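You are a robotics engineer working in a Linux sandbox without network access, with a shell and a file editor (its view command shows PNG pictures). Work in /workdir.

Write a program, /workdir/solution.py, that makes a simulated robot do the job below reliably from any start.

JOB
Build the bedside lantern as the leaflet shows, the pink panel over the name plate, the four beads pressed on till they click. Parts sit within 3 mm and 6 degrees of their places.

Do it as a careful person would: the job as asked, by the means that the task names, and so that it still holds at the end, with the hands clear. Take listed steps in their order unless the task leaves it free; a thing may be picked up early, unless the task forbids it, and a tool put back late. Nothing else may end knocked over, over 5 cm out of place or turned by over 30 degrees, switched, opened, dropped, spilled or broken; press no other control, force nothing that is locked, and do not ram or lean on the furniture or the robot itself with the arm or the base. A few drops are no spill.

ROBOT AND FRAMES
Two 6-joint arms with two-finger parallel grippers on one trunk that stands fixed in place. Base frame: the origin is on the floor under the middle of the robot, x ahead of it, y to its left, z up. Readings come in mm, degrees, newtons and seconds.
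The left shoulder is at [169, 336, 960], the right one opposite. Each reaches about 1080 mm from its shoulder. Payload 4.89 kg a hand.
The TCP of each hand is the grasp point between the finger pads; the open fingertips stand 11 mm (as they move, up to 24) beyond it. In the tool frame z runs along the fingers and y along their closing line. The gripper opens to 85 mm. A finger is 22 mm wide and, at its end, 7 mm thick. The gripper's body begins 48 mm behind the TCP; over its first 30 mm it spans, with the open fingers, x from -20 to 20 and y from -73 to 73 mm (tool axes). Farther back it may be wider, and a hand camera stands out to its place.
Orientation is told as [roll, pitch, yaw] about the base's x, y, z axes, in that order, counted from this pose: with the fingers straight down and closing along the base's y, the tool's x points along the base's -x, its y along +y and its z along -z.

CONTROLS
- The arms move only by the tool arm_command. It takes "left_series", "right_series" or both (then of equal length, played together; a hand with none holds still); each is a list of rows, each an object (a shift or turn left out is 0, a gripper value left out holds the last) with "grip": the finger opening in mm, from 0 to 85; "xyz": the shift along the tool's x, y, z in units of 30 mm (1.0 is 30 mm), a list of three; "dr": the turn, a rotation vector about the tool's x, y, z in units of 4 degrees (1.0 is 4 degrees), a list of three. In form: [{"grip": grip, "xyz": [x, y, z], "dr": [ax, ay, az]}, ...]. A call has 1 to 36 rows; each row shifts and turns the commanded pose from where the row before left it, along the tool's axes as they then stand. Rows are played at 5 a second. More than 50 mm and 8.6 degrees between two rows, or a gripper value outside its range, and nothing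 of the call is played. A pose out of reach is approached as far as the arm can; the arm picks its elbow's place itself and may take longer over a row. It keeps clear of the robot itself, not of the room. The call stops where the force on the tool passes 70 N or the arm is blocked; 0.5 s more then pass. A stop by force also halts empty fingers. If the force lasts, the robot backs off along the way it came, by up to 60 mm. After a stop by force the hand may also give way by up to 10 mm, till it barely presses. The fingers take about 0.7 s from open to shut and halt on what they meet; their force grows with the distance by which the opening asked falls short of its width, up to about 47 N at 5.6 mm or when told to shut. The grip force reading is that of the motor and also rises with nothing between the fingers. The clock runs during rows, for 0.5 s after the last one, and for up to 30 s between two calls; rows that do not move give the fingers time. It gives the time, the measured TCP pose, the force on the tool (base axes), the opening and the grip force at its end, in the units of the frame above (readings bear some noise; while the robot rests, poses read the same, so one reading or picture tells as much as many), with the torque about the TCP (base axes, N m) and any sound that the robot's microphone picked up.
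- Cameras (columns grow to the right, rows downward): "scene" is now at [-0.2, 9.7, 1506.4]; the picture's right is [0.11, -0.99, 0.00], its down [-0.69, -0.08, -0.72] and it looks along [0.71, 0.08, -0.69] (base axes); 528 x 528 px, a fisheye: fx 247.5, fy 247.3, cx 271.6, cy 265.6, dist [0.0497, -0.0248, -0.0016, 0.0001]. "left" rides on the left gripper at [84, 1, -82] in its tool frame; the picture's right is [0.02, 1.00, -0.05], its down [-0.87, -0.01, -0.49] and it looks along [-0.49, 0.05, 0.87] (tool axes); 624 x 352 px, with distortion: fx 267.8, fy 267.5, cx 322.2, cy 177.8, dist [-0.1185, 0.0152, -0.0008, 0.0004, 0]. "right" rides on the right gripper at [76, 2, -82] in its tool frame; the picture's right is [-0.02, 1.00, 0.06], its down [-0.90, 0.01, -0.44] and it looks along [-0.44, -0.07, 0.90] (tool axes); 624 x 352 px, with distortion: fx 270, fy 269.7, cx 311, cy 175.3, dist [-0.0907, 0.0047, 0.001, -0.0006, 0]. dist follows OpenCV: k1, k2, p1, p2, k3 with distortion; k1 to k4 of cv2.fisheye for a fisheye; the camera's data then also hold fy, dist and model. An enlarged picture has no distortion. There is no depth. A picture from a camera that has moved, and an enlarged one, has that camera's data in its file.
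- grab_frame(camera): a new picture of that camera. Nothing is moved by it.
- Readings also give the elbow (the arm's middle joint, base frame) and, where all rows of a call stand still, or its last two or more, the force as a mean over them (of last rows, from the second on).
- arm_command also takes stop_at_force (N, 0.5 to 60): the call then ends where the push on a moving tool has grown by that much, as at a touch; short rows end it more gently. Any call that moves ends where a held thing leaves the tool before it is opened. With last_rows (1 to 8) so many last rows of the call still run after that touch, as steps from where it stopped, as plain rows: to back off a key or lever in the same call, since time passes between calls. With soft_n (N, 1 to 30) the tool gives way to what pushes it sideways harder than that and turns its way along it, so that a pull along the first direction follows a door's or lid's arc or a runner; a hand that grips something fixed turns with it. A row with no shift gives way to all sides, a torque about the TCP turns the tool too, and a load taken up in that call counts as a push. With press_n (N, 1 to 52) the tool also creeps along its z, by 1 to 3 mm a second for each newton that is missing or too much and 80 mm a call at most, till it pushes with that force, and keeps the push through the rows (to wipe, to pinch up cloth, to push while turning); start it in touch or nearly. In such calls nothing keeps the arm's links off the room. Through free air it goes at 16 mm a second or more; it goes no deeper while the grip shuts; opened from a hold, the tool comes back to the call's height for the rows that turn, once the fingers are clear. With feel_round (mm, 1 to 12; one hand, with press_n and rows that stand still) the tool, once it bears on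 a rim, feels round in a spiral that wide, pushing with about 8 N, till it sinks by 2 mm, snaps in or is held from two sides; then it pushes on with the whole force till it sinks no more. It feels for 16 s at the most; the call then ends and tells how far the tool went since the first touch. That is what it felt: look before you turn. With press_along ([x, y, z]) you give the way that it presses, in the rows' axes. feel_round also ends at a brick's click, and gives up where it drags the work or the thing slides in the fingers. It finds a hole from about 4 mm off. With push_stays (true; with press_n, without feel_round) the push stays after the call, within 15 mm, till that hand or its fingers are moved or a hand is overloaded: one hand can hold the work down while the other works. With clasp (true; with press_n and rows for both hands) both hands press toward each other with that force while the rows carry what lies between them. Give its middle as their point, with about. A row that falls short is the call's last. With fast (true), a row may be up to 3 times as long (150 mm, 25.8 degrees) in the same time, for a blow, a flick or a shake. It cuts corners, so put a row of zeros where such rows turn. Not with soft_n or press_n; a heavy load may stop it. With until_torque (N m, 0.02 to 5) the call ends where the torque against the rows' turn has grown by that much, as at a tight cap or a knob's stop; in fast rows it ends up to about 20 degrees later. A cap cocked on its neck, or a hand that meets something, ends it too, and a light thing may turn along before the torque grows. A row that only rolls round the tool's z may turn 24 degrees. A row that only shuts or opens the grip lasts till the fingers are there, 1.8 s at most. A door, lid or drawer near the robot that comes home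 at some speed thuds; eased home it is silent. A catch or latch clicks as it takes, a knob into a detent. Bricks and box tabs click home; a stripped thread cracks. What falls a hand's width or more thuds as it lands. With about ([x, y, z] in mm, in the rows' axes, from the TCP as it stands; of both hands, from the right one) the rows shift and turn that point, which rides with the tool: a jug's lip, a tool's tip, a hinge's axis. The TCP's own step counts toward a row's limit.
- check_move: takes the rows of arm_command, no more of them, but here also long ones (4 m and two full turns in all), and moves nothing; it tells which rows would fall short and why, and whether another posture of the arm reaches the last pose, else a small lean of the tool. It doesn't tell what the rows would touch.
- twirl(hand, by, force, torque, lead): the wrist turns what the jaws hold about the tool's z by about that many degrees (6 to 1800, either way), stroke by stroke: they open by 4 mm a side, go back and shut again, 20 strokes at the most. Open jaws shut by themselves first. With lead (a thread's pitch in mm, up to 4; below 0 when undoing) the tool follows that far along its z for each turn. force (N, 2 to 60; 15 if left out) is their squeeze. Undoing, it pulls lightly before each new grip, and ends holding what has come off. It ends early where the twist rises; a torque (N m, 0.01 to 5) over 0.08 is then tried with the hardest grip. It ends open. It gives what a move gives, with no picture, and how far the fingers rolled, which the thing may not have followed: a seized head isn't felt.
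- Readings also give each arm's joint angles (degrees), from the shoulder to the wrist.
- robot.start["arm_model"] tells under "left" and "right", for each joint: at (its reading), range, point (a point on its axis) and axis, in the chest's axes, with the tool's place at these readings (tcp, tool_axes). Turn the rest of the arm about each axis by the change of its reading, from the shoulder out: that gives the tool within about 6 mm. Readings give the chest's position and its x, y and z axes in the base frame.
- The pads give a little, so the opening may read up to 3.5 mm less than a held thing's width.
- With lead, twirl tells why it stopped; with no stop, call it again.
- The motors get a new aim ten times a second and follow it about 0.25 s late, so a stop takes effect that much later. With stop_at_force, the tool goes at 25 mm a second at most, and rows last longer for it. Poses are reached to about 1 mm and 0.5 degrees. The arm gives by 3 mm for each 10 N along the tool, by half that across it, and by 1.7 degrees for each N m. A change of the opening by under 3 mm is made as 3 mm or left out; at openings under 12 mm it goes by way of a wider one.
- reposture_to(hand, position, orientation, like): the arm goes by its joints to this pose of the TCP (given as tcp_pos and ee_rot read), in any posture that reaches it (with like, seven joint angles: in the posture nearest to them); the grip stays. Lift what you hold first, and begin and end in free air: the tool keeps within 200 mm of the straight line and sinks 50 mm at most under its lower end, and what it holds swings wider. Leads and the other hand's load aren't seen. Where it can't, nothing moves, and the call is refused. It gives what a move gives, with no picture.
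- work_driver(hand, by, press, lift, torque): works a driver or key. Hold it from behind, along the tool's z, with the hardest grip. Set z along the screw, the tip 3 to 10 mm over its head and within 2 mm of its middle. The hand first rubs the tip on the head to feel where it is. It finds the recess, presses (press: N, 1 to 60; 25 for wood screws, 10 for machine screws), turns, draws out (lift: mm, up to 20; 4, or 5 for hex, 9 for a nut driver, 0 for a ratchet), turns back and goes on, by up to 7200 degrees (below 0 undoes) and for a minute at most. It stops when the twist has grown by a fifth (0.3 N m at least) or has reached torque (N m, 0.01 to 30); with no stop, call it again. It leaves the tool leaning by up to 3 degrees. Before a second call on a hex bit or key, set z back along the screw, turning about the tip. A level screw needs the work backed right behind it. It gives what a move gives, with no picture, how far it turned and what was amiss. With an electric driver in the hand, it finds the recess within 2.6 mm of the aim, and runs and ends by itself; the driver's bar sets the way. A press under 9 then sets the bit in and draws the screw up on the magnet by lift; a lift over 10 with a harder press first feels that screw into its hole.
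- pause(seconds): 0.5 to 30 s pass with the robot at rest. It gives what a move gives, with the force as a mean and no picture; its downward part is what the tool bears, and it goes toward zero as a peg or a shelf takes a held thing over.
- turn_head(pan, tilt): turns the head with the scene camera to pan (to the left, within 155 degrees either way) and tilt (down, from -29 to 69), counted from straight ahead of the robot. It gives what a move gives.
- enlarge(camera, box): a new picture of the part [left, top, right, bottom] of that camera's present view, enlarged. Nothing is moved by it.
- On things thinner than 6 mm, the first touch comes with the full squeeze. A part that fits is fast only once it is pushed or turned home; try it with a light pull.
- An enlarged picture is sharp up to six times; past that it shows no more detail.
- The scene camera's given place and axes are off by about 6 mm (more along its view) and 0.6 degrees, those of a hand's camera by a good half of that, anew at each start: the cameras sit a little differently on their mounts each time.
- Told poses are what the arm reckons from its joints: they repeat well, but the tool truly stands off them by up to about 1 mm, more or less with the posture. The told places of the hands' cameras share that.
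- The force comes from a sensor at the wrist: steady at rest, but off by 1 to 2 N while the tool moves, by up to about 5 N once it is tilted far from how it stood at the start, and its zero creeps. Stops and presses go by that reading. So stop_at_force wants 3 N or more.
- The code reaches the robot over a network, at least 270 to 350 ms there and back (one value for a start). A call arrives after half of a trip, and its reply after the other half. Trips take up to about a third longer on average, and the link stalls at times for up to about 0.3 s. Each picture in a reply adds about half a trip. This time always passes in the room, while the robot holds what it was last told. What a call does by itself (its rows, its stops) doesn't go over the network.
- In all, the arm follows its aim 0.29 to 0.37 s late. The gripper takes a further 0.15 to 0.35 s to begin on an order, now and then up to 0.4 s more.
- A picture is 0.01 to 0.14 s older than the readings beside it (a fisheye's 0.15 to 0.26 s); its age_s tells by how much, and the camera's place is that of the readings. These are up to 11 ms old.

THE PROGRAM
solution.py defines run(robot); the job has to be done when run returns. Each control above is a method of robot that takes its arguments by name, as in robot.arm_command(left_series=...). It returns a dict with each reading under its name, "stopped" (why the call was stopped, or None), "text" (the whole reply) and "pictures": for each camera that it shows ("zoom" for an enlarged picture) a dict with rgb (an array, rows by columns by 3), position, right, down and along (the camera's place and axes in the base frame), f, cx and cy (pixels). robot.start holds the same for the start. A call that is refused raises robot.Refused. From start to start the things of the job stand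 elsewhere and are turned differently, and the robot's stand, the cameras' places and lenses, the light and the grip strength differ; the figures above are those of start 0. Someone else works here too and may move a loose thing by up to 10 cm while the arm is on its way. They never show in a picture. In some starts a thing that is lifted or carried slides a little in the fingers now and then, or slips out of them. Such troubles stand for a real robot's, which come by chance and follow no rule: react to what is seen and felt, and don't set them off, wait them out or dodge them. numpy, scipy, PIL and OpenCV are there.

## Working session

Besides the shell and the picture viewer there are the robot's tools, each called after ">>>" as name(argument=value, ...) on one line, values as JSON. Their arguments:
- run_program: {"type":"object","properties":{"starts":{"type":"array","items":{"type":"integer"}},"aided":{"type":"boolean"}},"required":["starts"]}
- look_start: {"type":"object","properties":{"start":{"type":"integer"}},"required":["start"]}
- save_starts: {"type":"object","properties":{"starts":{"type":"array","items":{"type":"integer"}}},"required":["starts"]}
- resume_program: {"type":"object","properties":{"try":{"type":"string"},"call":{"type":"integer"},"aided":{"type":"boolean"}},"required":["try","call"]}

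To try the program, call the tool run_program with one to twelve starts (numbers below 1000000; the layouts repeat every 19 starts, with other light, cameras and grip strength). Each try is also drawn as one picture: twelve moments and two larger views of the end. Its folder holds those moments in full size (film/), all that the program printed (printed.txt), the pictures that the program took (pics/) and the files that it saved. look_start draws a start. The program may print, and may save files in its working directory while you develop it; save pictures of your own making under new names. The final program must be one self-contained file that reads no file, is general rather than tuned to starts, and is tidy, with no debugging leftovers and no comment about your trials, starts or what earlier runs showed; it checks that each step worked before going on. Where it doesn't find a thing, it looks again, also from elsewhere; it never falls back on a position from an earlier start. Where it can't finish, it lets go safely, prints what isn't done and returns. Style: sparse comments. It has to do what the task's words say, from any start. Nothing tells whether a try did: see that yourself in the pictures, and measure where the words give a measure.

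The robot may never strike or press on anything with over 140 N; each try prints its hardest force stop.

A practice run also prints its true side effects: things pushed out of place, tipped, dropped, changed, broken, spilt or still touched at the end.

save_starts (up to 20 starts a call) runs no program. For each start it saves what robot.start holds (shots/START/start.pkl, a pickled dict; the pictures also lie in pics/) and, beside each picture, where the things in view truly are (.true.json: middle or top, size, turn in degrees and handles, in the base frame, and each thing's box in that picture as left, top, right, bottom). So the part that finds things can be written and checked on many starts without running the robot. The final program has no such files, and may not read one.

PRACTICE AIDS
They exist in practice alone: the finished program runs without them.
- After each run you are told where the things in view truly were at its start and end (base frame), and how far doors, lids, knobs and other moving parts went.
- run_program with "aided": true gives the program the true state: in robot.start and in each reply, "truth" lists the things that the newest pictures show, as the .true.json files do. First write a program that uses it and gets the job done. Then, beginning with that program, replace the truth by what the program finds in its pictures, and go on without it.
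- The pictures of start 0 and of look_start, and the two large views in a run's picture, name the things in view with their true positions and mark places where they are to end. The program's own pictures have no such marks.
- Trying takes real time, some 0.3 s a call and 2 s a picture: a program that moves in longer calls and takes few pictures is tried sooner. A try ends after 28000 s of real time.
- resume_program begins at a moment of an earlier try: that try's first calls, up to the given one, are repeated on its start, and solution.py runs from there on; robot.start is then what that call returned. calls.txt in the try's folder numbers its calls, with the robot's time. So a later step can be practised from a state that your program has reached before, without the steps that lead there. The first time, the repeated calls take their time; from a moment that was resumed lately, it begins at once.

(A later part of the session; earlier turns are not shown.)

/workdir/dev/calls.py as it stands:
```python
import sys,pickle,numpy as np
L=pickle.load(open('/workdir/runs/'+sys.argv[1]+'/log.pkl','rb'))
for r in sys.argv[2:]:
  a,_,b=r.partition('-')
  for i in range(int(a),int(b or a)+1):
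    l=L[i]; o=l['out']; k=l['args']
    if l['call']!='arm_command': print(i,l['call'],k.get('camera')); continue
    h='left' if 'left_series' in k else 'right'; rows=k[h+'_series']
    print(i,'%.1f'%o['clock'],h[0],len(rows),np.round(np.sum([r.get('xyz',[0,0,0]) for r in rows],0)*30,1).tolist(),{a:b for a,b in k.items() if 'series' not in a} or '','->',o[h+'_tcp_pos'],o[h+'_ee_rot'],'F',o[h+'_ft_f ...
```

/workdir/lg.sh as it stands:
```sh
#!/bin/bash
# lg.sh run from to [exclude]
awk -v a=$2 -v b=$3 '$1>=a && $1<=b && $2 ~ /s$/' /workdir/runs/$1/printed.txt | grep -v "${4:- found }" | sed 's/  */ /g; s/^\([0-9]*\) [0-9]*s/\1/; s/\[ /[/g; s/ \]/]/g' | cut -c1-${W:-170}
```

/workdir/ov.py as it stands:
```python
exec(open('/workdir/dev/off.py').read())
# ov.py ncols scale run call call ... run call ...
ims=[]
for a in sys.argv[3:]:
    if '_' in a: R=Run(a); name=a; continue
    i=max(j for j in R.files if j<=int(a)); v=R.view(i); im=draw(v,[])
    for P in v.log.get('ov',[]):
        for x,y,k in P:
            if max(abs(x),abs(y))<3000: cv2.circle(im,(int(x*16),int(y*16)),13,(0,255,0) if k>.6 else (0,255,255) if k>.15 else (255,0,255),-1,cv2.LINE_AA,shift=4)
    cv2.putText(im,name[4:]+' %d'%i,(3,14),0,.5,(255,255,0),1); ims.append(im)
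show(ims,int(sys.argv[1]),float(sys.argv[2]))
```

```bash
cd /workdir && sed -n 290,730p src/f_build.py
```

```text
        base, seen = self.find_base()
        if self.measured:
            base = Thing("base", self.world.size, base.pose)
        self.world = world = World(base)
        self.survey()
        for arm in sorted(self.arms, key=lambda arm: norm(base.pose[:3, 3] - arm.root)):
            if arm not in self.measured and self.measure_base(arm):
                self.measured.append(arm)
            if seen:
                self.park()
                self.adjust([seen], (5, 5, 8, 0.6, 0.6, 0.3), (0, 0, 0, 0, 0), 35)
                self.survey()
                seen = None
                if self.bring_near() and arm not in self.measured and self.measure_base(arm):
                    self.measured.append(arm)
        self.steps = steps_of(world.size, self.panels)

    # Searching

    def overlook(self, spot, half):
        """Views of a part of the table by the nearer hand, from three sides in turn."""
        arm = min(self.measured, key=lambda arm: norm(spot[:2] - arm.root[:2]) - 60 * (arm is self.active))
        cloud, outward = self.world.cloud(), arm.posture(pose(*spot))[1]
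        area = spot + lathe((half, -min(half, spot[2] - self.world.level)), (0.8 * half, 0.8 * half))
        swerve = next(self.swerves)
        for turn, slant in ((0, 35), (90 + swerve, 16), (swerve - 90, 35)):
            eye = pose(*spot, pitch=-slant, yaw=outward + turn) @ pose(z=min(230 + half, 400), pitch=16)
            hand = arm.nearest(eye @ pose(*-arm.mount[:3, 3]))
            while self.room(arm, hand, 85, cloud) < 20:
                hand = arm.nearest(raised(hand, 20))
            self.travel(arm, hand, 85)
            yield arm.look(area)

    def inspect(self, thing):
        """Looks closely at a part that may lie anyhow."""
        world = self.world
        world.loose.remove(thing)
        views = list(self.overlook(thing.middle, 0.7 * KINDS[thing.kind].height * world.size + 15))
        found = world.discover_fallen(views, thing.kind, [thing.pose])
        if found:
            found.doubtful = False

    def search(self, kind):
        """Looks for a part where it was lost, then on its tray, then all over the table."""
        world = self.world
        mates = ("roof", *PANELS) if kind in ("roof", *PANELS) else ("candle", "post", "bead")
        tray = "panel tray" if "roof" in mates else "post tray"
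        spots = [(world.dropped[kind], 180)] if kind in world.dropped else []
        spots += ([(thing.pose[:3, 3], 150) for thing in world.known(tray)]
                  or [(thing.middle, 220) for thing in world.known(kind)[:1]])
        spots += [(spot + (world.base.pose[0, 3], 0, 0), 200) for spot in box((-100, 120), (0, 330, -330), (0,))]
        for spot, half in spots:
            views = []
            for view in self.overlook(np.array([*spot[:2], world.level]), half):
                views.append(view)
                in_view = view.shows(view.project(world.base.points)).all()
                if kind in world.dropped and in_view:
                    world.locate_lantern(view)
                world.track(view, 10)
                world.discover(view)
                if not any(part.kind in mates for part in world.fitted) and kind not in world.dropped:
                    world.add_trays()
                if self.at_hand(kind) and world.known(tray):
                    break
            if not self.at_hand(kind):
                world.discover_fallen(views, kind)
            if self.confirm(kind):
                return
        raise Stuck("it can't be found")

    def confirm(self, kind):
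        for thing in self.world.known(kind):
            if thing.doubtful:
                self.inspect(thing)
        return self.at_hand(kind)

    def at_hand(self, kind):
        """The parts of a kind that may be taken next; one that was dropped has to come first."""
        known = self.world.known(kind)
        if kind in self.world.dropped and self.world.missing([kind]):
            return []
        return [thing for thing in known if thing.fallen] or known

    # Fetching

    def opening_for(self, kind):
        return KINDS[kind].width * self.world.size + (10 if kind == "bead" else 16)

    def hover(self, kind, hand):
        """Where the hand waits before it sets a part in, so that its camera sees the part and the place."""
        aside = {"candle": (25, 0, 35), "post": (25, 0, 55), "roof": (45, 0, 35), "bead": (8, 0, 26)}
        x, y, z = np.multiply(aside.get(kind, (0, 13, 142)), self.world.size)
        outward = -np.sign(apply(inv(hand), self.world.base.pose[:3, 3])[1])
        return pose(*apply(pose(yaw=yaw_of(hand)), (x, y * outward, z))) @ hand

    def grasps(self, thing):
        """Ways to hold a part, the plainest first: (handicap, the hand's pose in the part's frame)."""
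        spec, size = KINDS[thing.kind], thing.size
        if thing.fallen and thing.kind in PANELS:
            for (skew, depth), lean, share, quarter in itertools.product(
                    PINCHES, (0, 22, -22), (0, 0.4, -0.4, 0.8, -0.8), range(4)):
                shift = share * (PANEL_HALF, PANEL_TOP / 2)[quarter % 2] * size
                for roll in {skew, -skew}:
                    yield (4 * (22 - depth) + abs(lean) + abs(shift) / 2 + abs(wrap(quarter, 4)) * 10,
                           thing.rim(quarter) @ pose(shift, roll=roll)
                           @ pose(0, -6 * np.sign(roll), -depth, pitch=lean) @ pose(z=tip_length(3)))
            return
        for lean in (0, 12, 24, 34, 42, 48, 56, 66, 90, 108, 126) if thing.fallen else (0, 12, 24):
            sine, cosine, depth = np.sin(np.radians(lean)), np.cos(np.radians(lean)), min(10, spec.height / 4)
            if tilt_of(thing.pose) > 45 and lean:
                depth = np.clip((spec.width * size / 2 - 1.5 - 11 * abs(cosine)) / sine, -1, depth)
            places = [(0, 0), (4, 0), (-4, 0), (0, 5)]
            if thing.kind == "post" and lean > 40:
                places += [(0, 22), (0, -25)] + [(0, -50), (0, -75)] * (lean > 60)
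            for (shift, higher), pitch in itertools.product(places, {-lean, lean}):
                height = spec.tips * size + higher + depth * cosine + 11 * sine * (lean <= 66) + 6 * (lean > 66)
                yield (min(lean, 70) + 3 * abs(shift) + min(6 * abs(higher), 30),
                       pose(shift, 0, height, pitch=pitch) @ pose(z=tip_length(spec.width * size) - depth))

    def effort(self, arm, hand, higher, opening, cloud):
        """How awkward a pose of the hand is, reached from a higher one; infinite if it can't be taken."""
        fingers, floor = hand_model(opening), self.world.floor(hand[:3, 3])
        if tilt_of(hand) > 64 or not arm.reaches(hand, higher) or lowest(fingers, hand) < floor - 1:
            return np.inf
        room = min(clearance([(fingers, hand)], cloud[norm(cloud[:, :2] - hand[:2, 3], axis=1) < 300]),
                   lowest(fingers[4:], hand) - floor)
        stretch, _, roll = arm.posture(higher)
        return (40 * np.clip(1 - room / 12, 0, 2) ** 2 + AWKWARD * (room < 0.5) + abs(roll) / 40
                + max(0, stretch - 770) / 4 + tilt_of(hand) ** 2 / 100) if room > -3 else np.inf

    def taking(self, arm, hand, thing, cloud):
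        """The effort of gripping a part so; infinite if the jaws would catch something else too."""
        opening = self.opening_for(thing.kind)
        effort = self.effort(arm, hand, backed(hand, thing), opening, cloud)
        if effort == np.inf or clearance([(bite(opening), hand)], cloud) < -0.5:
            return np.inf
        return effort + self.misgiving(hand)

    def misgiving(self, hand):
        """The extra cost of a pose like one that has failed before."""
        return sum(80 * (gap(hand, T) < 25 and norm(turn_vector(inv(T) @ hand)) < 20) + 30 * (gap(hand, T) < 3)
                   for T in self.failures)

    def best_turn(self, arm, kind, target, grasp, cloud):
        """The least effort of setting a part down at a pose, and its turn about its own axis for that."""
        efforts = [self.effort(arm, hand, self.hover(kind, hand), self.opening_for(kind), cloud)
                   + 12 * (kind == "post" and apply(inv(hand), self.world.base.pose[:3, 3])[0] > 0)
                   for hand in target @ spins_of(kind) @ grasp]
        return min(efforts), spins_of(kind)[np.argmin(efforts)]

    def plan(self, kind, target=None):
        """The best hand, part and grip to take a part of that kind and bring it to a pose, or None."""
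        spins, plans = spins_of(kind), []
        for thing in self.at_hand(kind):
            cloud, own = self.world.cloud(thing), []
            for (handicap, grasp), arm in itertools.product(self.grasps(thing), self.measured):
                if arm is self.measured[0] and own and min(plan.cost for plan in own) < 50 + handicap:
                    break
                taking = [self.taking(arm, hand, thing, cloud) for hand in thing.pose @ spins @ grasp]
                cost = handicap + min(taking) + norm(thing.middle - arm.root) / 15 - 35
                if cost < np.inf and target is not None:
                    cost += self.best_turn(arm, kind, target, grasp, cloud)[0]
                own.append(Plan(cost, arm, thing, spins[np.argmin(taking)], grasp, target))
            plans += [plan for plan in own if plan.cost < np.inf]
        return min(plans, key=lambda plan: plan.cost, default=None)

    def take(self, plan):
        """Looks at the part twice on the way down and grips it."""
        world, (_, arm, thing, spin, grasp, _) = self.world, plan
        hand, flat = thing.pose @ spin @ grasp, thing.kind in PANELS
        trace("fetch", thing.kind, arm.name, "cost %.0f" % plan.cost, thing.pose[:3, 3], "yaw %.0f lean %.0f/%.0f" % (yaw_of(hand), tilt_of(hand), turn_vector(grasp)[1]))
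        aside = (100 if flat else 22) * np.sign(hand[:3, 1] @ (arm.root + (0, 0, 2000) - hand[:3, 3]))
        self.travel(arm, arm.nearest(backed(hand, thing, 70) @ pose(y=aside)), self.opening_for(thing.kind))
        views = [arm.look(thing.around(50))]
        world.track(views[0], 8)
        world.discover(views[0])
        if not thing.sure or thing not in world.loose:
            raise Setback("it isn't where it was seen")
        self.travel(arm, backed(thing.pose @ spin @ grasp, thing))
        views.append(arm.look(thing.around(12)))
        thing.refit(views, world.things, 4, 1.5)
        _, support = thing.refit(views if flat else views[1:], world.things, 1, 0, 0.5)
        trace("  seen", thing.pose[:3, 3], turn_vector(pose(yaw=-yaw_of(thing.pose)) @ thing.pose), "%.2f" % support, check=thing)
        if support < 0.45:
            thing.sure = False
            raise Setback("it isn't where it was seen")
        if flat and not thing.fallen:
            world.artwork.setdefault(thing.kind, thing.artwork(views[0]))
        hand = thing.pose @ spin @ grasp
        arm.settle(backed(hand, thing))
        if arm.feel((hand - arm.pose)[:3, 3], 5):
            if gap(arm.pose, hand) > (3.5 if thing.fallen else 7):
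                arm.move(backed(hand, thing))
                thing.doubtful = thing.fallen
                self.failures.append(hand)
                raise Setback("the fingers met something")
            arm.move(raised(arm.pose, np.clip(5 - gap(arm.pose, hand), 0, 1.5)))
        in_hand = inv(grasp)
        in_hand[[0, 2], 3] = (inv(arm.pose) @ thing.pose)[[0, 2], 3]
        self.grip(arm, thing, flush(inv(arm.pose) @ thing.pose @ spin) if flat and thing.fallen else in_hand)

    def grip(self, arm, thing, in_hand):
        opening, width = arm.opening, KINDS[thing.kind].width * thing.size
        askew = thing.kind in PANELS and abs(arm.pose[:3, 1] @ thing.pose[:3, 1]) < 0.97
        arm.grip(0)
        if not max(width - 4, 1.2) < arm.opening < width + (14 if askew else 2):
            trace("  opening", arm.opening)
            self.failures.append(arm.pose)
            arm.grip(opening)
            arm.move(backed(arm.pose, thing))
            thing.sure = False
            raise Setback("the grip missed")
        self.world.loose.remove(thing)
        self.world.held, self.in_hand, thing.pose = thing, in_hand, arm.pose @ in_hand
        arm.least_opening = min(arm.opening, width) / 2

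    def fetch(self, plan):
        self.take(plan)
        lift = plan.thing.pose[:3, 2] if tilt_of(plan.thing.pose) < 15 else np.array([0, 0, 1])
        plan.arm.move(pose(*(30 * lift)) @ plan.arm.pose, step=15)

    def sight_held(self, arm, views, rise=6):
        """Fits how the part sits between the fingers; it may have slid down them, or risen by up to so much."""
        thing, pad, fits = self.world.held, arm.pose @ pose(z=-10), []
        for slide in (0, *range(-rise, int(KINDS[thing.kind].height - KINDS[thing.kind].tips), 4)):
            def place(x):
                return pad @ pose(*x) @ inv(pad) @ raised(arm.pose @ self.in_hand, -slide)

            # A panel is seen edge-on, which tells little about its place within its own plane.
            if thing.kind in PANELS:
                shift, pitch, reach, favour = 0.4 + thing.fallen, 0.4, 3, 0.1 + 0.1 * thing.fallen
            elif slide:
                shift, pitch, reach, favour = 0.5 + abs(slide) / 8, 2.5, 5, 0
            else:
                shift, pitch, reach, favour = 0.5, 1.5 + thing.fallen, 3, 0.1
            spread = (shift, 0.4, 2.5, 0.2, pitch, 1.5 if thing.kind == "roof" else 0.2)
            x, outlines = fit([(view, thing.model, place, ()) for view in views], spread, reach)
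            visible, support = judge(outlines, place(x))
            fits.append((support * min(1, visible / 0.4) + favour * (slide == 0), place(x)))
        support, thing.pose = max(fits, key=lambda entry: entry[0])
        trace("  held", (inv(arm.pose) @ thing.pose - self.in_hand)[:3, 3], turn_vector(inv(arm.pose) @ thing.pose @ inv(self.in_hand)), "%.2f/%.2f" % (fits[0][0], support), check=thing)
        self.in_hand = inv(arm.pose) @ thing.pose

    def release(self, arm):
        thing, self.world.held = self.world.held, None
        thing.pose = arm.pose @ self.in_hand
        arm.grip(self.opening_for(thing.kind))
        arm.move(backed(arm.pose, thing), arm.nearest(backed(arm.pose, thing, 30)))

    def set_down(self, arm, target):
        """Puts the held part down gently at a pose off the lantern."""
        thing, hand = self.world.held, target @ inv(self.in_hand)
        trace("SET DOWN", thing.kind, target[:3, 3], target[:3, 2])
        self.travel(arm, raised(hand, 32))
        arm.settle(raised(hand, 32), self.in_hand[:3, 3])
        if arm.sink(hand[2, 3] - 8, 5, 3) and gap(arm.pose, hand) > 9:
            self.enter(arm, arm.pose[2, 3] - 3.5, 4)
            arm.sink(hand[2, 3] - 8, 5, 3)
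        self.world.loose.append(thing)
        thing.doubtful = thing.fallen
        self.release(arm)

    def aside(self, thing, rest):
        """A pose for a part on a free spot of the table."""
        world, model = self.world, Thing(thing.kind, thing.size, rest)
        spots = box(np.arange(420, 900, 20), np.arange(-400, 401, 20), (world.level,))
        room = np.minimum(KDTree(world.cloud(thing)[:, :2]).query(spots[:, :2])[0], world.inset(spots))
        spot = spots[np.argmax(np.minimum(room, 90) - spots[:, 0] / 10)]
        return pose(*(spot - model.middle)[:2], world.floor(spot) - lowest(*model.body)) @ rest

    # Picking up what has fallen

    def plan_tipping(self, panel):
        """The best way to tip a panel up, with the other hand as its stop, or None."""
        cloud, options = self.world.cloud(panel), []
        for quarter, corner, spin, arm in itertools.product(range(4), (1, -1), (0, 180), self.arms):
            pivot, path, in_hand = tipping_path(panel, quarter, corner, spin)
            if -5 < (panel.middle - pivot[:3, 3])[2] < 20:
                cost = max(self.effort(arm, raised(T, 2), raised(T, 60), TIPPING_GAP, cloud) for T in path[1::6])
                cost += 100 * abs(pivot[2, 0]) + 10 * abs(wrap(quarter, 4)) + self.misgiving(path[0]) + 40
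                options.append((cost, arm, path, in_hand, pivot))
        best = None
        for cost, arm, path, in_hand, pivot in sorted(options, key=lambda option: option[0]):
            if cost < (best.cost if best else np.inf):
                effort, stop = self.plan_stop(self.other(arm), pivot, path, cloud)
                cost += effort + 3 * max(0, -self.world.inset(pivot[:3, 3]))
                if cost < (best.cost if best else np.inf):
                    best = Tipping(cost, arm, path, in_hand, stop)
        return best

    def plan_stop(self, helper, pivot, path, cloud):
        """The least effort and the pose for shut fingers at the far edge, clear of the tipping hand."""
        hands = [pivot @ pose(z=-10, roll=-90 - lean) @ pose(pitch=pitch) @ pose(z=tip_length(0), yaw=spin)
                 for lean in (3, 24, 34, 44) for pitch in (0, 20, -20, 40, -40) for spin in (0, 180)]
        hands = [raised(hand, pivot[2, 3] + 1 - lowest(hand_model(0), hand)) for hand in hands]
        efforts = [self.effort(helper, hand, raised(hand, 60), 0, cloud) for hand in hands]
        links = KDTree(np.vstack([self.other(helper).links(T) for T in path[1::5]]))
        for effort, hand in sorted(zip(efforts, hands), key=lambda entry: entry[0]):
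            if effort < np.inf and links.query(helper.links(hand))[0].min() > 150:
                if clearance([(hand_model(TIPPING_GAP), T) for T in path[1::5]], Thing("hand", 1.0, hand).cloud) > 15:
                    return effort, hand
        return np.inf, None

    def land(self, arm, hand, opening, leeway):
        """Sets the fingers down by touch, at about a pose."""
        self.travel(arm, raised(hand, 30), opening)
        arm.sink(hand[2, 3] - leeway, 4, 2)
        if arm.pose[2, 3] > hand[2, 3] + leeway:
            self.failures.append(hand)
            raise Setback("the fingers met something")

    def push_against(self, arm, way):
        """Advances in small steps till something resists; a stop by force would end the other hand's press."""
        start, rest = arm.pose, arm.resting_force()
        for distance in range(2, 32, 2):
            arm.move(pose(*(way * distance)) @ start)
            resistance = (rest - arm.resting_force()) @ way
            trace("  push", distance, "%.1f" % resistance, arm.force)
            if resistance > 4.5:
                return True
        return False

    def tip_up(self, panel, tipping):
        """Tips a lying panel up between the fingers and grips it."""
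        _, arm, path, in_hand, stop = tipping
        helper, inward = self.other(arm), (path[1] - path[0])[:3, 3]
        trace("TIP UP", arm.name, "cost %.0f" % tipping.cost, round(tilt_of(stop)))
        self.failures.append(path[0])
        panel.doubtful = True
        try:
            self.land(helper, stop, 0, 13)
            with self.staying(helper):
                self.land(arm, path[0], TIPPING_GAP, 6)
                helper.play([{}] * 6, press_n=10, press_along=helper.downward(), push_stays=True)
                met = self.push_against(arm, inward / norm(inward))
                shift = pose(*(arm.pose - path[1])[:3, 3])
                trace("  met", met, shift[:3, 3], arm.force)
                if not met or not arm.follow([shift @ T for T in path[2:]], stop_at_force=25):
                    arm.move(pose(*-inward) @ arm.pose)
                    raise Setback("it can't be tipped up")
                self.grip(arm, panel, in_hand)
        finally:
            helper.move(raised(helper.pose, 6), raised(pose(*inward) @ helper.pose, 60), step=15)
            with self.staying(arm):
                self.park(helper)

    def plan_drag(self, thing, shift):
        """The least effort, the arm and the pose for shut fingers that slide a part along."""
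        cloud, options = self.world.cloud(thing), []
        top = thing.middle + (0, 0, KINDS[thing.kind].width * thing.size / 2)
        leans = [(0, 0), *itertools.product((15, 30), range(0, 360, 45))]
        for arm, (lean, toward), yaw, ahead in itertools.product(
                self.measured, leans, range(0, 360, 30), {0, 25 * (thing.kind in PANELS)}):
            hand = (pose(*(top + ahead * shift / norm(shift)), pitch=lean, yaw=toward)
                    @ pose(z=tip_length(0) + lean / 8 + 2, yaw=yaw))
            ends = (hand, pose(*shift) @ hand)
            options.append((max(self.effort(arm, T, raised(T, 60), 0, cloud) for T in ends) + ahead, arm, hand))
        return min(options, key=lambda option: option[0])

    def drag(self, thing, shift):
        """Slides a part along by pressing on it, if it can be reached; tells whether it could."""
        cost, arm, hand = self.plan_drag(thing, shift)
        trace("DRAG", shift, arm.name, "cost %.0f" % cost, round(tilt_of(hand)))
        if cost > AWKWARD:
            return False
        thing.doubtful = True
        self.travel(arm, raised(hand, 20), 0)
        arm.sink(hand[2, 3] - 20, 4, 2)
        arm.follow(arm.line(arm.pose, pose(*shift) @ arm.pose, 5), press_n=4, press_along=arm.downward())
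        arm.move(raised(arm.pose, 40))
        thing.pose = pose(*shift) @ thing.pose
        return True

    def plan_handover(self, arm, aim):
        """Where to hold a panel out, and the other hand's grasp on it, at about an angle from its top."""
        world, panel, options = self.world, self.world.held, []
        meeting = np.array([world.base.pose[0, 3] - 60, 0, world.level + 310])
        for apart, side, shift in itertools.product(range(60, 121, 10), (1, -1), (0, 14, -14)):
            angle = wrap(grip_angle(self.in_hand) + side * apart)
            grasp = edge_grasp(panel, angle, shift)
            hand = min((pose(roll=-arm.side * apart / 2) @ pose(yaw=yaw) for yaw in (90, -90)),
                       key=lambda T: tilt_of(T @ self.in_hand @ grasp))
            panel.pose = hand @ self.in_hand
            hand = pose(*(meeting - panel.middle)) @ hand
            panel.pose = hand @ self.in_hand
            grasp = grasp @ pose(yaw=180 * ((panel.pose @ grasp)[2, 0] < 0))
            way = self.other(arm).line(backed(panel.pose @ grasp, panel, 30), panel.pose @ grasp, 20)
            room = clearance([(hand_model(20), T) for T in way], Thing("hand", 1.0, hand).cloud)
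            cost = abs(abs(angle) - aim) + abs(apart - 90) / 3 + abs(shift) + 20 * max(0, 12 - room)
            options.append((cost + self.misgiving(way[-1]), hand, grasp))
        return min(options, key=lambda option: option[0])[1:]

    def turn_over(self, arm, target):
        """Passes a panel from hand to hand till one holds it by its top and can fit it; gives that arm."""
        world, panel = self.world, self.world.held

        def effort(holder, grasp=edge_grasp(panel, 0, 0)):
            return self.best_turn(holder, panel.kind, target, grasp, world.cloud())[0]

        for slant in (35, 50, 25) * 4:
            taker, angle = self.other(arm), abs(grip_angle(self.in_hand))
            last = effort(taker) + 75 * np.sign(abs(angle - 90) - 45) < effort(arm)
            hand, grasp = self.plan_handover(arm, 0 if last else 90)
            trace("  present", arm.name, "%.0f" % grip_angle(self.in_hand), "to %.0f" % grip_angle(inv(grasp)), effort(arm), effort(taker))
            self.travel(arm, hand)
            with self.staying(arm):
                if not self.sight_face(arm, grasp, slant):
                    continue
            if angle < 26 and effort(arm, inv(self.in_hand)) < min(effort(arm) + 22, AWKWARD):
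                return arm
            world.loose.append(panel)
            try:
                panel.sure = True
                with self.staying(arm):
                    self.take(Plan(0, taker, panel, np.eye(4), grasp, None))
            except Setback:
                trace("HANDOVER FAILED")
                world.loose = [thing for thing in world.loose if thing.kind != panel.kind]
                continue
            arm.grip(self.opening_for(panel.kind))
            arm.move(arm.pose @ pose(z=70))
            arm = taker
        raise Stuck("it can't be turned the right way up")

    def sight_face(self, arm, grasp, slant):
        """Fits how a panel sits in one hand with the other's camera; tells whether it sits as was thought."""
        panel, start = self.world.held, arm.pose @ self.in_hand
        panel.pose, looker = start, self.other(arm)
        hands = [start @ grasp @ pose(roll=roll) @ pose(z=110) for roll in (slant, -slant)]
        self.travel(looker, looker.nearest(min(hands, key=lambda T: T[0, 3])), 85)

        def place(x):
            return arm.pose @ pose(*x[:3], pitch=x[3]) @ self.in_hand

        items = [(looker.look(panel.around(30)), panel.model, place, panel.blockers(self.world.things))]
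        fits = [fit(items, (reach / 2, 0.5, reach / 2, reach / 2.5), reach) for reach in (4, 12, 25)]
        support, T = max(((judge(outlines, place(x))[1], place(x)) for x, outlines in fits), key=lambda entry: entry[0])
        if support > 0.55:
            panel.pose, self.in_hand = T, inv(arm.pose) @ T
        trace("  face", (inv(start) @ T)[:3, 3], "%.2f" % support, check=panel)
        return support > 0.55 and gap(T @ grasp, start @ grasp) < 6
```

```bash
cd /workdir && cat src/e_robot.py; for r in runs/033_* runs/032_*; do echo -n "$r: "; grep -m1 -A0 "inserted" $r/printed.txt | head -1; done
```

```text
# The robot

class Setback(Exception):
    """An attempt went wrong and may be made again."""


class Slipped(Setback):
    """The held part has left the fingers."""


class Stuck(Setback):
    """Another attempt is unlikely to go better."""


class Camera:
    def __init__(self, robot, name):
        self.robot, self.name, self.lens = robot, name, robot.start["pictures"][name]
        self.correction, self.gains, self.hue_shift = np.eye(4), np.ones(3), 0.0

    def frame(self, told, points, blockers=()):
        """An enlarged picture that just holds the points."""
        lens, local = self.lens, apply(inv(told @ self.correction), points)
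        slopes = local[:, :2] / np.maximum(local[:, 2:], 5.0)
        radius = norm(slopes, axis=1, keepdims=True) + 1e-9
        bent = np.arctan(radius) if lens.get("model") == "fisheye" else np.minimum(radius, 1.6)
        bent = bent * (1 + lens["dist"][0] * bent ** 2 + lens["dist"][1] * bent ** 4)
        extent = np.array(lens["rgb"].shape[1::-1])
        pixels = np.clip((lens["cx"], lens["cy"]) + lens["f"] * slopes * bent / radius, 0, extent)
        half = extent / 2 * np.clip((np.ptp(pixels, axis=0) / extent).max(), 0.18, 1)
        middle = np.clip((pixels.min(0) + pixels.max(0)) / 2, half, extent - half)
        corners = np.round([*(middle - half), *(middle + half)]).astype(int).tolist()
        return View(self.robot.enlarge(camera=self.name, box=corners)["pictures"]["zoom"], self, blockers)

    def balance(self, view):
        """Takes out the colour cast by the picture's near-grey parts and its wood."""
        pixels, gains = view.picture["rgb"][::4, ::4].reshape(-1, 3) + 1.0, np.ones(3)
        for tolerance in (0.35, 0.2, 0.15):
            even = pixels / gains
            grey = pixels[(np.ptp(even, axis=1) < tolerance * even.max(1)) & (abs(pixels.max(1) - 155) < 90)]
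            if len(grey):
                gains = np.median(grey / grey.mean(1, keepdims=True), 0)
        self.gains = gains / TABLE_TINT
        view.refresh()
        hue, saturation, value = view.hsv.reshape(-1, 3).T
        wood = hue[(hue < 34) & (saturation > 0.3) & (saturation < 0.6) & (value > 0.15)]
        self.hue_shift = float(np.median(wood)) - 20 if len(wood) else 0.0


class Head:
    def __init__(self, robot):
        self.robot, self.camera = robot, Camera(robot, "scene")
        self.told = camera_pose(self.camera.lens)

    def turn(self, pan, tilt):
        self.robot.turn_head(pan=pan, tilt=tilt)
        self.told = camera_pose(self.robot.grab_frame(camera="scene")["pictures"]["scene"])

    def look(self, points):
        return self.camera.frame(self.told, points)


class Arm:
    REACH, ROLL = 808.0, 170.0

    def __init__(self, robot, name):
        self.robot, self.name, self.camera = robot, name, Camera(robot, name)
        self.side = 1 if name == "left" else -1
        self.root = np.array([60.0, 420.0 * self.side, 960.0])
        self.home = pose(400, 560 * self.side, 1110, yaw=30 * self.side)
        self.least_opening, self.clicks, self.stays = None, 0, False
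        self.read(robot.start)
        self.mount = inv(self.pose) @ camera_pose(self.camera.lens)

    def read(self, reply):
        self.pose = pose(*reply[self.name + "_tcp_pos"], *reply[self.name + "_ee_rot"])
        self.opening, self.force = reply[self.name + "_opening"], np.array(reply[self.name + "_ft_force"])
        self.squeeze = reply[self.name + "_finger_force"]

    def look(self, points):
        return self.camera.frame(self.pose @ self.mount, points, [(hand_model(self.opening)[:6], self.pose)])

    def posture(self, hand):
        """The arm's stretch, the heading of its plane and its wrist's roll for a pose of the hand."""
        wrist = apply(hand, (0, 0, 242)) - self.root
        radius = np.sqrt(max(wrist[:2] @ wrist[:2] - 134 ** 2, 1))
        azimuth = heading(wrist) + self.side * heading((radius, 134))
        x, y, z = (pose(yaw=-azimuth) @ hand)[:3, :3].T
        out = np.array([z[2], 0, -z[0]]) / np.hypot(z[0], z[2])
        return norm((radius, 0, wrist[2]) - 100 * out), azimuth, heading((out @ x, -out @ y))

    def links(self, hand):
        """Points along the wrist and the forearm, seen from above."""
        chain = np.array([(0, 0, 0), (-100, 0, 0), (-100, 127, 0), (-200, 127, 0), (-300, 127, 0)])
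        return apply(pose(*apply(hand, (0, 0, 242)), yaw=self.posture(hand)[1]), chain * (1, self.side, 1))[:, :2]

    def reaches(self, *hands):
        return all(200 < stretch < self.REACH and abs(roll) < self.ROLL
                   for stretch, _, roll in map(self.posture, hands))

    def nearest(self, hand):
        """A pose to look from, drawn in and turned as far as the arm needs."""
        for _ in range(6):
            stretch, azimuth, roll = self.posture(hand)
            pull = apply(pose(yaw=azimuth), (np.clip(stretch, 210, self.REACH - 2) - stretch, 0, 0))
            hand = pose(*pull) @ hand @ pose(yaw=np.clip(roll, 2 - self.ROLL, self.ROLL - 2) - roll)
        return hand

    def coordinates(self, hand):
        _, azimuth, roll = self.posture(hand)
        yaw = azimuth + roll + wrap(yaw_of(hand) - azimuth - roll)
        return np.r_[hand[:3, 3], turn_vector(hand @ pose(yaw=-yaw)), yaw]

    def line(self, start, end, step):
        """Poses along a straight line, turning the way that the wrist's range allows."""
        first = self.coordinates(start)
        change = self.coordinates(end) - first
        count = int(max(norm(change[:3]) / step, norm(change[3:]) / 8.2)) + 1
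        return [pose(*q[:3]) @ turning(q[3:6]) @ pose(yaw=q[6])
                for q in first + change * np.arange(1, count + 1)[:, None] / count]

    def attainable(self, goal, point=(0, 0, 0)):
        """The pose that whole steps of the drive (1 mm, half a degree) lead to, with a point of the hand kept true."""
        T = turning(np.round(2 * turn_vector(goal @ inv(self.pose))) / 2) @ self.pose
        T[:3, 3] = self.pose[:3, 3]
        return pose(*np.round(apply(goal, point) - apply(T, point))) @ T

    def play(self, rows, **options):
        """Plays rows; tells whether they ran to their end."""
        for first in range(0, len(rows), 36):
            reply = self.robot.arm_command(**{self.name + "_series": rows[first:first + 36]}, **options)
            self.read(reply)
            self.clicks += any(sound in str(reply.get("heard")) for sound in ("snap", "click"))
            if self.least_opening is not None:
                if self.opening < self.least_opening or "left the tool" in str(reply["stopped"]):
                    self.least_opening = None
                    raise Slipped("it slipped out of the fingers")
            if reply["stopped"]:
                return False
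        return True

    def follow(self, poses, grip=None, **options):
        rows = []
        for before, after in zip([self.pose, *poses], [*poses, poses[-1]]):
            change = inv(before) @ after
            count = int(max(norm(change[:3, 3]) / 49.5, norm(turn_vector(change)) / 8.55)) + 1
            turn = turn_vector(change) / count
            rows += [{"xyz": (TOOL_AXES * apply(turning(-done * turn), change[:3, 3]) / 30 / count).tolist(),
                      "dr": (TOOL_AXES * turn / 4).tolist()} for done in range(count)]
        if grip is not None:
            rows[0]["grip"] = float(grip)
        return self.play(rows, **options)

    def move(self, *goals, step=45.0, grip=None):
        poses, goals = [], [*goals[:-1], self.attainable(goals[-1])]
        for start, goal in zip([self.pose, *goals], goals):
            poses += self.line(start, goal, step) + [goal]
        if not self.follow(poses, grip):
            raise Setback("the arm was stopped on its way")

    def settle(self, goal, point=(0, 0, 0)):
        """Goes to a nearby pose as exactly as the drive can."""
        for _ in range(3):
            aim = self.attainable(goal, point)
            miss = abs(apply(goal, point) - apply(self.pose, point)).max()
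            if miss < 0.7 and np.allclose(aim[:3, :3], self.pose[:3, :3], atol=0.01):
                break
            self.move(aim, step=15)

    def feel(self, shift, force, step=5.0):
        """Moves by a shift until the push has grown by the force; tells whether it did."""
        return not self.follow(self.line(self.pose, pose(*np.round(shift)) @ self.pose, step), stop_at_force=force)

    def sink(self, height, force, step=5.0):
        return self.feel((0, 0, height - self.pose[2, 3]), force, step)

    def resting_force(self):
        self.read(self.robot.pause(seconds=0.5))
        return self.force

    def downward(self):
        return (-TOOL_AXES * self.pose[2, :3]).tolist()

    def grip(self, opening):
        self.least_opening = None
        self.play([{"grip": float(opening)}, {}])
runs/033_start312: 70 158s   inserted short 1.7 [ 0.7 -0.2 -0.7] True 46.7
runs/033_start313: 73 162s   inserted short 0.8 [ 0.3 -0.2  0.9] True 29.8
runs/033_start315: 106 239s   inserted short 0.7 [ 0.3 -0.4  0.4] True 59.7
runs/033_start320: 70 146s   inserted short 1.7 [ 1.5  1.6 -1.8] True 21.9
runs/033_start321: 71 153s   inserted short 2.1 [ 0.  -0.1  1.1] True 86.2
runs/033_start323: 89 205s   inserted short 0.4 [ 0.1 -0.1  1.2] True 36.2
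runs/033_start324: 104 219s   inserted short 0.4 [1.1 0.2 0.4] True 86.4
runs/033_start325: 78 176s   inserted short 0.6 [1.  0.4 0.5] True 25.1
runs/033_start326: 70 157s   inserted short 0.7 [-1.3 -0.8 -0.3] True 73.0
runs/033_start327: 69 150s   inserted short 1.7 [-0.1  0.4  0.6] True 72.2
runs/033_start328: 78 179s   inserted short 1.0 [-0.3 -0.5  1. ] True 36.8
runs/033_start329: 69 154s   inserted short 2.4 [-0.1 -1.1 -1. ] True 82.7
runs/032_start306: 77 178s   inserted short 1.0 [-0.1 -0.1  0.7]
runs/032_start312: 70 167s   inserted short 0.4 [ 0.  -0.6  0.4]
runs/032_start313: 72 166s   inserted short 0.8 [-0.1 -0.7  1. ]
runs/032_start314: 96 226s   inserted short 0.9 [0.  0.2 0.8]
runs/032_start315: 77 185s   inserted short 0.6 [-0.8  0.1  1.4]
runs/032_start316: 99 229s   inserted short 0.7 [ 0.7 -0.7  1.1]
runs/032_start317: 106 253s   inserted short 0.6 [0.6 0.1 0. ]
runs/032_start318: 70 158s   inserted short 0.2 [-0.6  0.   0.5]
runs/032_start319: 99 221s   inserted short 0.9 [0.2 0.  1.1]
runs/032_start320: 72 154s   inserted short 0.8 [-0.9  0.8  0.6]
runs/032_start321: 74 162s   inserted short 0.2 [0.7 0.  1.9]
runs/032_start322: 75 188s   inserted short 1.2 [-0.4 -0.6  1.2]
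```

```bash
cd /workdir && python3 dev/calls.py 033_start329 64-71 | cut -c1-260; python3 dev/calls.py 033_start312 66-71 | cut -c1-260;  python3 dev/calls.py 032_start312 66-71 | cut -c1-260; for r in runs/033_* runs/032_start31[2-6]; do echo -n "$r: "; grep "inserted" $r/printed.txt | awk '{printf "%s ", $5}'; echo; done; grep -n "KINDS" -A14 src/a_geom.py | head -60
```

```text
64 145.4 l 18 [-139.5, -274.3, 0.6]  -> [609.7, -53.9, 846.5] [-0.1, -11.7, -27.2] F [-0.3, -0.5, -0.9] op 43.5 
65 enlarge left
66 148.3 l 6 [25.0, -0.7, -5.1]  -> [586.7, -43.6, 845.9] [0.1, -11.0, -27.2] F [-1.3, -0.8, -1.0] op 43.5 
67 150.4 l 6 [4.4, -0.0, 22.6] {'stop_at_force': 5} -> [586.5, -43.5, 823.1] [0.1, -11.0, -27.2] F [-0.4, -1.1, -0.3] op 43.5 
68 152.8 l 8 [2.3, -0.0, 11.8] {'stop_at_force': 5} -> [587.4, -43.8, 815.9] [0.1, -11.1, -27.2] F [-0.5, -0.8, -0.6] op 43.5 stopped in row 7 (
69 154.4 l 7 [1.9, -0.0, 9.8] {'stop_at_force': 6} -> [587.1, -43.6, 815.0] [0.2, -11.1, -27.2] F [-0.1, -1.1, -1.0] op 43.2 stopped in row 4 (
70 enlarge left
71 156.7 l 2 [0, 0, 0]  -> [586.3, -43.7, 816.1] [0.1, -11.1, -27.2] F [0.1, -0.1, 0.0] op 60.2 
66 150.0 l 6 [24.0, -0.2, -0.0]  -> [744.4, -16.1, 825.8] [0.0, 0.5, -17.5] F [0.8, -0.5, -0.8] op 40.9 
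67 152.3 l 6 [-0.2, 0.0, 23.0] {'stop_at_force': 5} -> [744.9, -16.1, 802.2] [0.0, 0.5, -17.5] F [-0.1, -0.6, 0.3] op 40.9 
68 153.9 l 3 [-0.3, -1.0, -0.0]  -> [744.7, -17.2, 802.1] [0.1, 0.0, -17.5] F [-0.2, -0.6, 0.3] op 40.9 
69 156.2 l 7 [0.0, -0.0, 11.0] {'stop_at_force': 5} -> [744.8, -17.2, 795.3] [0.1, -0.1, -17.5] F [0.1, -0.2, -1.0] op 40.9 stopped in row 7 (
70 157.9 l 6 [0.0, -0.0, 9.0] {'stop_at_force': 6} -> [744.9, -17.3, 794.7] [0.1, -0.1, -17.5] F [0.7, -0.2, -0.7] op 40.9 stopped in row 4 (
71 enlarge left
66 enlarge left
67 159.6 l 6 [22.1, 0.1, 0.1]  -> [745.2, -17.1, 825.4] [-0.1, 0.2, -18.1] F [0.2, -0.4, -0.5] op 40.9 
68 161.9 l 6 [-0.1, 0.0, 22.0] {'stop_at_force': 5} -> [745.5, -17.3, 803.3] [-0.1, 0.2, -18.1] F [-0.7, -0.8, -0.4] op 40.9 
69 164.3 l 7 [-0.0, 0.0, 11.0] {'stop_at_force': 5} -> [745.4, -17.2, 796.0] [-0.1, 0.2, -18.1] F [0.3, -0.8, -0.9] op 40.9 stopped in row 7 (
70 166.6 l 8 [-0.0, 0.0, 12.0] {'stop_at_force': 12} -> [745.4, -17.2, 794.0] [-0.1, 0.1, -18.1] F [0.0, -0.6, 0.4] op 40.9 stopped in row 7 (
71 enlarge left
runs/033_start312: 1.7 -0.5 0.8 -0.2 0.3 -1.0 -0.3 -1.6 -0.6 -1.3 0.7 1.0 0.3 3.0 
runs/033_start313: 0.8 0.8 0.1 -0.0 -0.0 0.7 1.3 0.7 0.1 0.3 2.4 2.3 -0.4 0.8 
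runs/033_start315: 0.7 1.2 1.7 0.8 -0.1 
runs/033_start320: 1.7 -0.3 0.5 0.4 0.4 0.2 0.3 0.3 0.7 -0.6 2.0 0.4 -0.1 0.6 
runs/033_start321: 2.1 1.5 0.6 1.5 0.9 -1.1 1.3 0.4 -0.1 -0.0 1.0 2.9 1.5 1.4 
runs/033_start323: 0.4 -0.2 0.2 0.0 0.3 -0.5 -0.2 0.3 -1.4 -1.6 0.7 0.6 2.2 2.5 
runs/033_start324: 0.4 0.2 0.1 -0.3 0.3 0.5 -0.1 0.3 0.4 -0.2 -0.7 0.5 -1.1 0.5 
runs/033_start325: 0.6 0.3 0.5 -1.4 -0.1 0.2 0.3 0.4 0.3 0.5 0.6 0.5 1.7 0.1 
runs/033_start326: 0.7 -0.8 0.3 -0.3 0.0 -0.3 0.9 0.8 -0.9 0.4 -0.9 -1.1 0.4 -0.8 
runs/033_start327: 1.7 0.5 0.5 -15.0 0.4 0.4 0.9 0.9 0.5 -0.0 1.1 1.1 -0.1 1.8 
runs/033_start328: 1.0 -0.0 -0.3 -0.6 0.6 0.5 0.2 0.1 0.6 -0.1 0.5 0.5 -1.4 0.4 
runs/033_start329: 2.4 0.5 1.0 1.0 0.8 0.5 1.5 0.4 0.1 0.5 0.7 0.7 0.9 1.9 
runs/032_start312: 0.4 0.0 0.4 0.9 0.4 -0.6 -1.0 -0.9 -2.1 -1.0 1.6 -0.4 1.4 2.0 
runs/032_start313: 0.8 0.6 -0.0 -0.3 0.2 1.8 1.7 2.3 2.9 0.5 2.5 -0.6 2.0 
runs/032_start314: 0.9 0.5 -0.5 -0.5 -0.5 -0.2 0.5 1.4 0.0 -0.3 0.4 2.1 1.5 1.3 
runs/032_start315: 0.6 0.3 -10.1 -0.7 -0.2 1.3 -15.6 -5.3 -11.9 5.6 
runs/032_start316: 0.7 -0.1 0.6 0.1 1.0 1.5 -0.4 0.3 -0.1 -0.3 -0.5 1.1 1.4 0.4 
35:KINDS = {
36-    "base": Kind(BASE_TOP, 0, 0, 0, 0, 90, 0, 6),
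37-    "candle": Kind(CANDLE_TOP, 44, 12, RING, 4, 7.5, 0, 2),
38-    "post": Kind(PIN_TIP, 18, 92, TENON, 7, 90, 1, 2.5),
39-    "roof": Kind(ROOF_TOP, 24, PLINTH_TOP + 1.5, PIN_TIP - POST_TOP, 4, 90, 0.3, 6),
40-    "bead": Kind(BEAD_TOP, 17.5, 3, PIN_TIP - POST_TOP - ROOF_PLATE, 6.5, 7.5, 0, 2.5),
41-    **dict.fromkeys(PANELS, Kind(PANEL_TOP, 3, 74, POST_TOP - TENON, 12, 180, 2.5, 4)),
42-}
43-
44-# How far a fitted part may sit off its place: x, y, z, roll, pitch, yaw.
45-PLAY = {"candle": (0.7, 0.7, 0, 0, 0, 0), "post": (0, 0, 0, 1, 1, 1), "roof": (1.5, 1.5, 0, 0, 0, 1.5),
46-        "bead": (1.5, 1.5, 0, 0, 0, 0), **dict.fromkeys(PANELS, (0, 0.7, 0, 0.7, 0, 0))}
47-
48-# The leaflet's page: its dark figures (middle, half size, squareness), the cells of the panel
49-# steps, and where a cell shows the part's icon and a panel at the front, right, back and left.
```

```bash
cd /workdir && W=170 ./lg.sh 033_start315 185 225 | head -70
```

```text
185 fetch blue left cost 22 [679.64 171.42 756.4] yaw -99 lean 3/0
189 seen [680.46 171.05 756.17] [2.6 -0.06 -0.] 0.97
193 says ['stopped in row 4 (left hand): the held thing left the tool; the commanded pose is now the measured one']
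193 SLIPPED blue [685.7 171.4 1006.7]
200 fallen blue [0.94 0.94 0.94 0.93 0.93] (array([751.66, 172.22, 765.15]), array([-1. , 0.07, -0.01]))
200 artwork -11.206247 63.6647
206 fallen blue [0.98 0.98 0.98 0.98 0.98] (array([751.77, 173.13, 765.68]), array([-1. , 0.07, 0.01]))
206 artwork -11.77696 69.511795
206 TIP UP left cost 356 37
213 SETBACK blue the fingers met something
220 fallen blue [0.94 0.94 0.94 0.94 0.94] (array([752.21, 173.03, 765.31]), array([1. , -0.07, -0.]))
220 artwork 69.46693 -11.947327
220 SETBACK blue it can't be taken as it lies
220 SETBACK blue it can't be taken as it lies
220 STOPPED Traceback (most recent call last):
221 END ['blue panel not fitted', 'green panel not fitted', 'yellow panel not fitted', 'pink panel not fitted', 'roof not fitted', 'bead not fitted', 'bead not fitted', '
```

```bash
cd /workdir && ls -t dev | head -20; grep -l sight_held dev/*.py; cat dev/z_dev.py | head -90; sed -n 1,34p src/a_geom.py
```

```text
t38.py
t37.py
t36.py
t35.py
t34.py
t33.py
t32.py
t31.py
t30.py
t29.py
wv.py
tips.py
hist.py
t28.py
t27.py
st.py
off.py
x_stage.py
mkres.py
x_tip.py
dev/t18.py
dev/t28.py
dev/t35.py
dev/t37.py


import pickle, time, traceback
np.set_printoptions(precision=2, suppress=True, linewidth=200, legacy='1.25')
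LOG = []; STATE = dict(clock=0, truth=[]); SUMMARY = []
class Rec:
    def __init__(s, r): s.r = r; s.start = r.start; s.Refused = r.Refused; LOG.append(dict(call='start', args={}, out=_slim(r.start)))
    def __getattr__(s, n):
        def f(**k):
            o = getattr(s.r, n)(**k)
            LOG.append(dict(call=n, args=k, out=_slim(o)))
            if 'clock' in o: STATE['clock'] = o['clock']
            if o.get('pictures'): STATE['truth'] = o.get('truth', [])
            if n == 'arm_command':
                extra = [l[:150] for l in o['text'].split('\n') if l.strip() and 'by as much as was asked' not in l and 'stops so far' not in l and not l.startswith(('left', 'right', 'clock', 'chest', 'head'))]
                if extra: trace('    says', extra)
            return o
        return f
def _slim(o): return {a: (b if a != 'pictures' else {c: {x: y for x, y in p.items() if x != 'rgb'} for c, p in b.items()}) for a, b in o.items()}
def trace(*a, check=None):
    if check is not None:
        c = [t for t in STATE['truth'] if 'size' in t and (t['name'].split()[0] if t['name'].endswith('panel') else t['name'].split()[-1]) == check.kind]
        if c:
            m = check.middle + (0, 0, 2.85 * check.size * (check.kind == 'base'))
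            t = min(c, key=lambda t: norm(t['centre'] - m)); a += ('| err', m - t['centre'], 'tilt', t['tilt'])
    if str(a[0]).isupper(): SUMMARY.append('%d %s' % (len(LOG) - 1, ' '.join(map(str, a))[:110]))
    print(len(LOG) - 1, '%.0fs' % STATE['clock'], *a)
_run = run
def run(robot):
    try: _run(Rec(robot))
    except Exception as e: print(traceback.format_exc()); SUMMARY.append('CRASH %r' % e)
    finally:
        pickle.dump(LOG, open('log.pkl', 'wb')); print('\n' * 2500); print('; '.join(SUMMARY)[:600], 'cpu %.0f' % time.process_time())
import sys
_frame = Camera.frame
def frame(self, *a, **k):
    v = _frame(self, *a, **k); v.log = LOG[-1]; b = STATE.get('b'); w = b and b.world
    v.log['cam'] = (self.correction.copy(), self.gains.copy(), self.hue_shift); v.log['ov'] = []
    if w:
        d = lambda t: t and dict(kind=t.kind, size=t.size, pose=t.pose.copy(), slot=t.slot, sure=t.sure, fallen=t.fallen)
        v.log['world'] = dict(base=d(w.base), held=d(w.held), level=w.level, in_hand=getattr(b, 'in_hand', None), **{n: [d(t) for t in getattr(w, n)] for n in ('fitted', 'loose', 'fixtures')})
    return v
Camera.frame = frame
_init = Builder.__init__
def init(self, r): _init(self, r); STATE['b'] = self
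Builder.__init__ = init
_fit = fit
def fit(items, *a, **k):
    x, O = _fit(items, *a, **k)
    if sys._getframe(2).f_code.co_name != 'discover':
        for o, it in zip(O, items):
            if len(o.points) and hasattr(o, 'edges') and hasattr(o.view, 'log'):
                T = it[2](x); o.view.log['ov'].append(np.c_[o.view.project(apply(T, o.points)), (abs(o.misses(T)+o.swell) < np.maximum(1.2, .5 / o.grain)) * o.trust].astype(np.float32))
    return x, O
"""Builds the bedside lantern as its leaflet shows.

Poses are 4x4 matrices in the robot's base frame (mm, degrees). A part's origin is the middle of
its foot. A hand's frame has its origin at the TCP, z toward the wrist and the camera on the -x side.
"""
import collections
import contextlib
import functools
import itertools

import cv2
import numpy as np
from numpy.linalg import inv, norm
from scipy.linalg import block_diag
from scipy.ndimage import gaussian_filter1d
from scipy.spatial import ConvexHull, KDTree
from scipy.spatial.transform import Rotation

TOOL_AXES = np.array([-1, 1, -1])

# The kit's measures at its nominal size; the actual size is measured on the base.
BASE_HALF, BASE_TOP, RING, PITCH = 66.0, 28.0, 5.9, 48.0
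TENON, POST_TOP, PIN_TIP = 18.0, 133.0, 150.8
PANEL_HALF, PANEL_TOP = 42.7, 112.8
ROOF_HALF, ROOF_PLATE, PLINTH_TOP, ROOF_TOP = 69.0, 6.0, 14.0, 32.0
CANDLE_BODY, CANDLE_TOP, BEAD_TOP = 45.0, 65.8, 18.4
TRAY_FLOOR, RIM, RACK = 4.0, 11.0, 25.0
CORNERS = ((1, 1), (-1, 1), (-1, -1), (1, -1))
PANELS = ("blue", "green", "yellow", "pink")
PARTS = ("candle", "post", *PANELS, "roof", "bead")

# height, width between the jaws, height of the fingertips in the grip, length of the way into its place,
# leeway in the felt end of that way, turn that leaves it the same, tilt it may stand at, step of the search
Kind = collections.namedtuple("Kind", "height width tips entry leeway symmetry wobble grid")
```

```bash
cd /workdir && python3 ov.py 3 0.8 033_start315 196 198 200 202 204 206 216 218 220; python3 dev/calls.py 033_start315 189-215 | cut -c1-220
```

```text
189 enlarge left
190 416.1 l 11 [-0.5, -0.3, 46.0] {'stop_at_force': 5} -> [685.3, 171.3, 848.1] [-2.1, 0.2, -99.0] F [0.3, 0.0, 0.7] op 18.4 
191 418.1 l 2 [0, 0, 0]  -> [684.4, 171.3, 848.1] [-2.3, 0.2, -99.0] F [-1.4, 0.6, 0.4] op 2.7 
192 420.1 l 5 [0.3, -0.2, -30.0]  -> [685.7, 171.4, 878.2] [-2.1, 0.2, -99.0] F [0.8, -0.1, -0.7] op 2.7 
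193 422.9 l 17 [-318.7, 94.8, -123.7]  -> [685.7, 171.4, 1006.7] [-2.0, 0.2, -99.0] F [0.7, 0.3, -0.1] op 0.0 stopped in row 4 (
194 424.7 l 4 [0.2, -2.1, -60.0]  -> [685.5, 171.4, 1066.9] [-2.1, 0.2, -99.0] F [0.6, -0.1, 0.0] op 0.0 
195 428.6 l 14 [81.8, -84.9, 24.9]  -> [561.2, 196.8, 1024.5] [0.1, -19.1, -10.6] F [1.0, 0.0, 1.2] op 85.3 
196 enlarge left
197 434.3 l 14 [-65.9, -97.3, -4.4]  -> [677.9, 142.3, 1051.1] [0.5, 0.4, 80.0] F [0.2, 0.1, 0.2] op 85.3 
198 enlarge left
199 442.0 l 25 [-10.9, 100.7, 0.3]  -> [711.7, 296.8, 1025.7] [0.2, -18.7, -100.5] F [0.3, -0.5, 0.4] op 85.3 
200 enlarge left
201 450.8 l 14 [-48.5, -80.4, 67.8]  -> [673.4, 189.0, 973.4] [-0.1, -19.4, -9.7] F [0.4, 0.7, 1.3] op 85.3 
202 enlarge left
203 455.9 l 17 [-31.7, -61.3, 0.6]  -> [750.6, 163.0, 986.9] [0.2, 0.0, 105.7] F [0.2, 0.4, 0.6] op 85.3 
204 enlarge left
205 462.6 l 25 [-7.9, 56.6, -0.1]  -> [732.6, 250.5, 973.6] [0.2, -18.8, -74.1] F [0.8, 0.0, 0.4] op 85.3 
206 enlarge left
207 474.3 l 15 [353.0, 101.2, -201.6]  -> [400.2, 560.4, 1109.5] [0.2, -0.1, 29.7] F [0.8, 0.1, 0.3] op 85.3 
208 481.5 r 25 [-453.6, 333.1, 472.0]  -> [813.7, 155.7, 822.1] [3.7, -36.8, 83.6] F [-0.1, -0.7, 0.2] op 0.0 
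209 486.7 r 23 [25.8, -2.2, 34.4] {'stop_at_force': 4} -> [813.9, 155.4, 785.1] [3.7, -36.8, 83.6] F [0.2, -0.3, 1.8] op 0.0 stopped in row 22 
210 492.4 l 17 [-179.4, -432.8, 275.9]  -> [682.9, 195.1, 819.3] [4.6, -0.1, -4.0] F [0.2, 0.3, 1.0] op 36.7 
211 496.2 l 20 [0.1, -2.9, 35.9] {'stop_at_force': 4} -> [683.4, 194.1, 797.0] [4.5, 0.0, -4.0] F [0.2, 0.8, 1.4] op 36.5 stopped in row 15 
212 498.8 r 8 [-36.5, -2.9, -47.9]  -> [819.8, 156.0, 845.4] [3.7, -36.8, 83.6] F [-0.2, -0.3, -0.4] op 0.0 
213 505.4 r 24 [503.1, -268.0, -477.4]  -> [399.5, -560.6, 1109.9] [0.0, 0.1, -29.7] F [0.7, 0.8, -1.1] op 0.0 
214 507.8 l 5 [-0.0, 7.8, -99.7]  -> [682.9, 193.9, 896.6] [4.6, -0.1, -4.0] F [0.0, 0.2, 0.1] op 36.7 
215 509.8 l 5 [0.8, -2.1, -77.4]  -> [672.7, 188.1, 973.5] [0.6, -19.4, -9.2] F [0.5, 0.1, 0.7] op 85.3 
```

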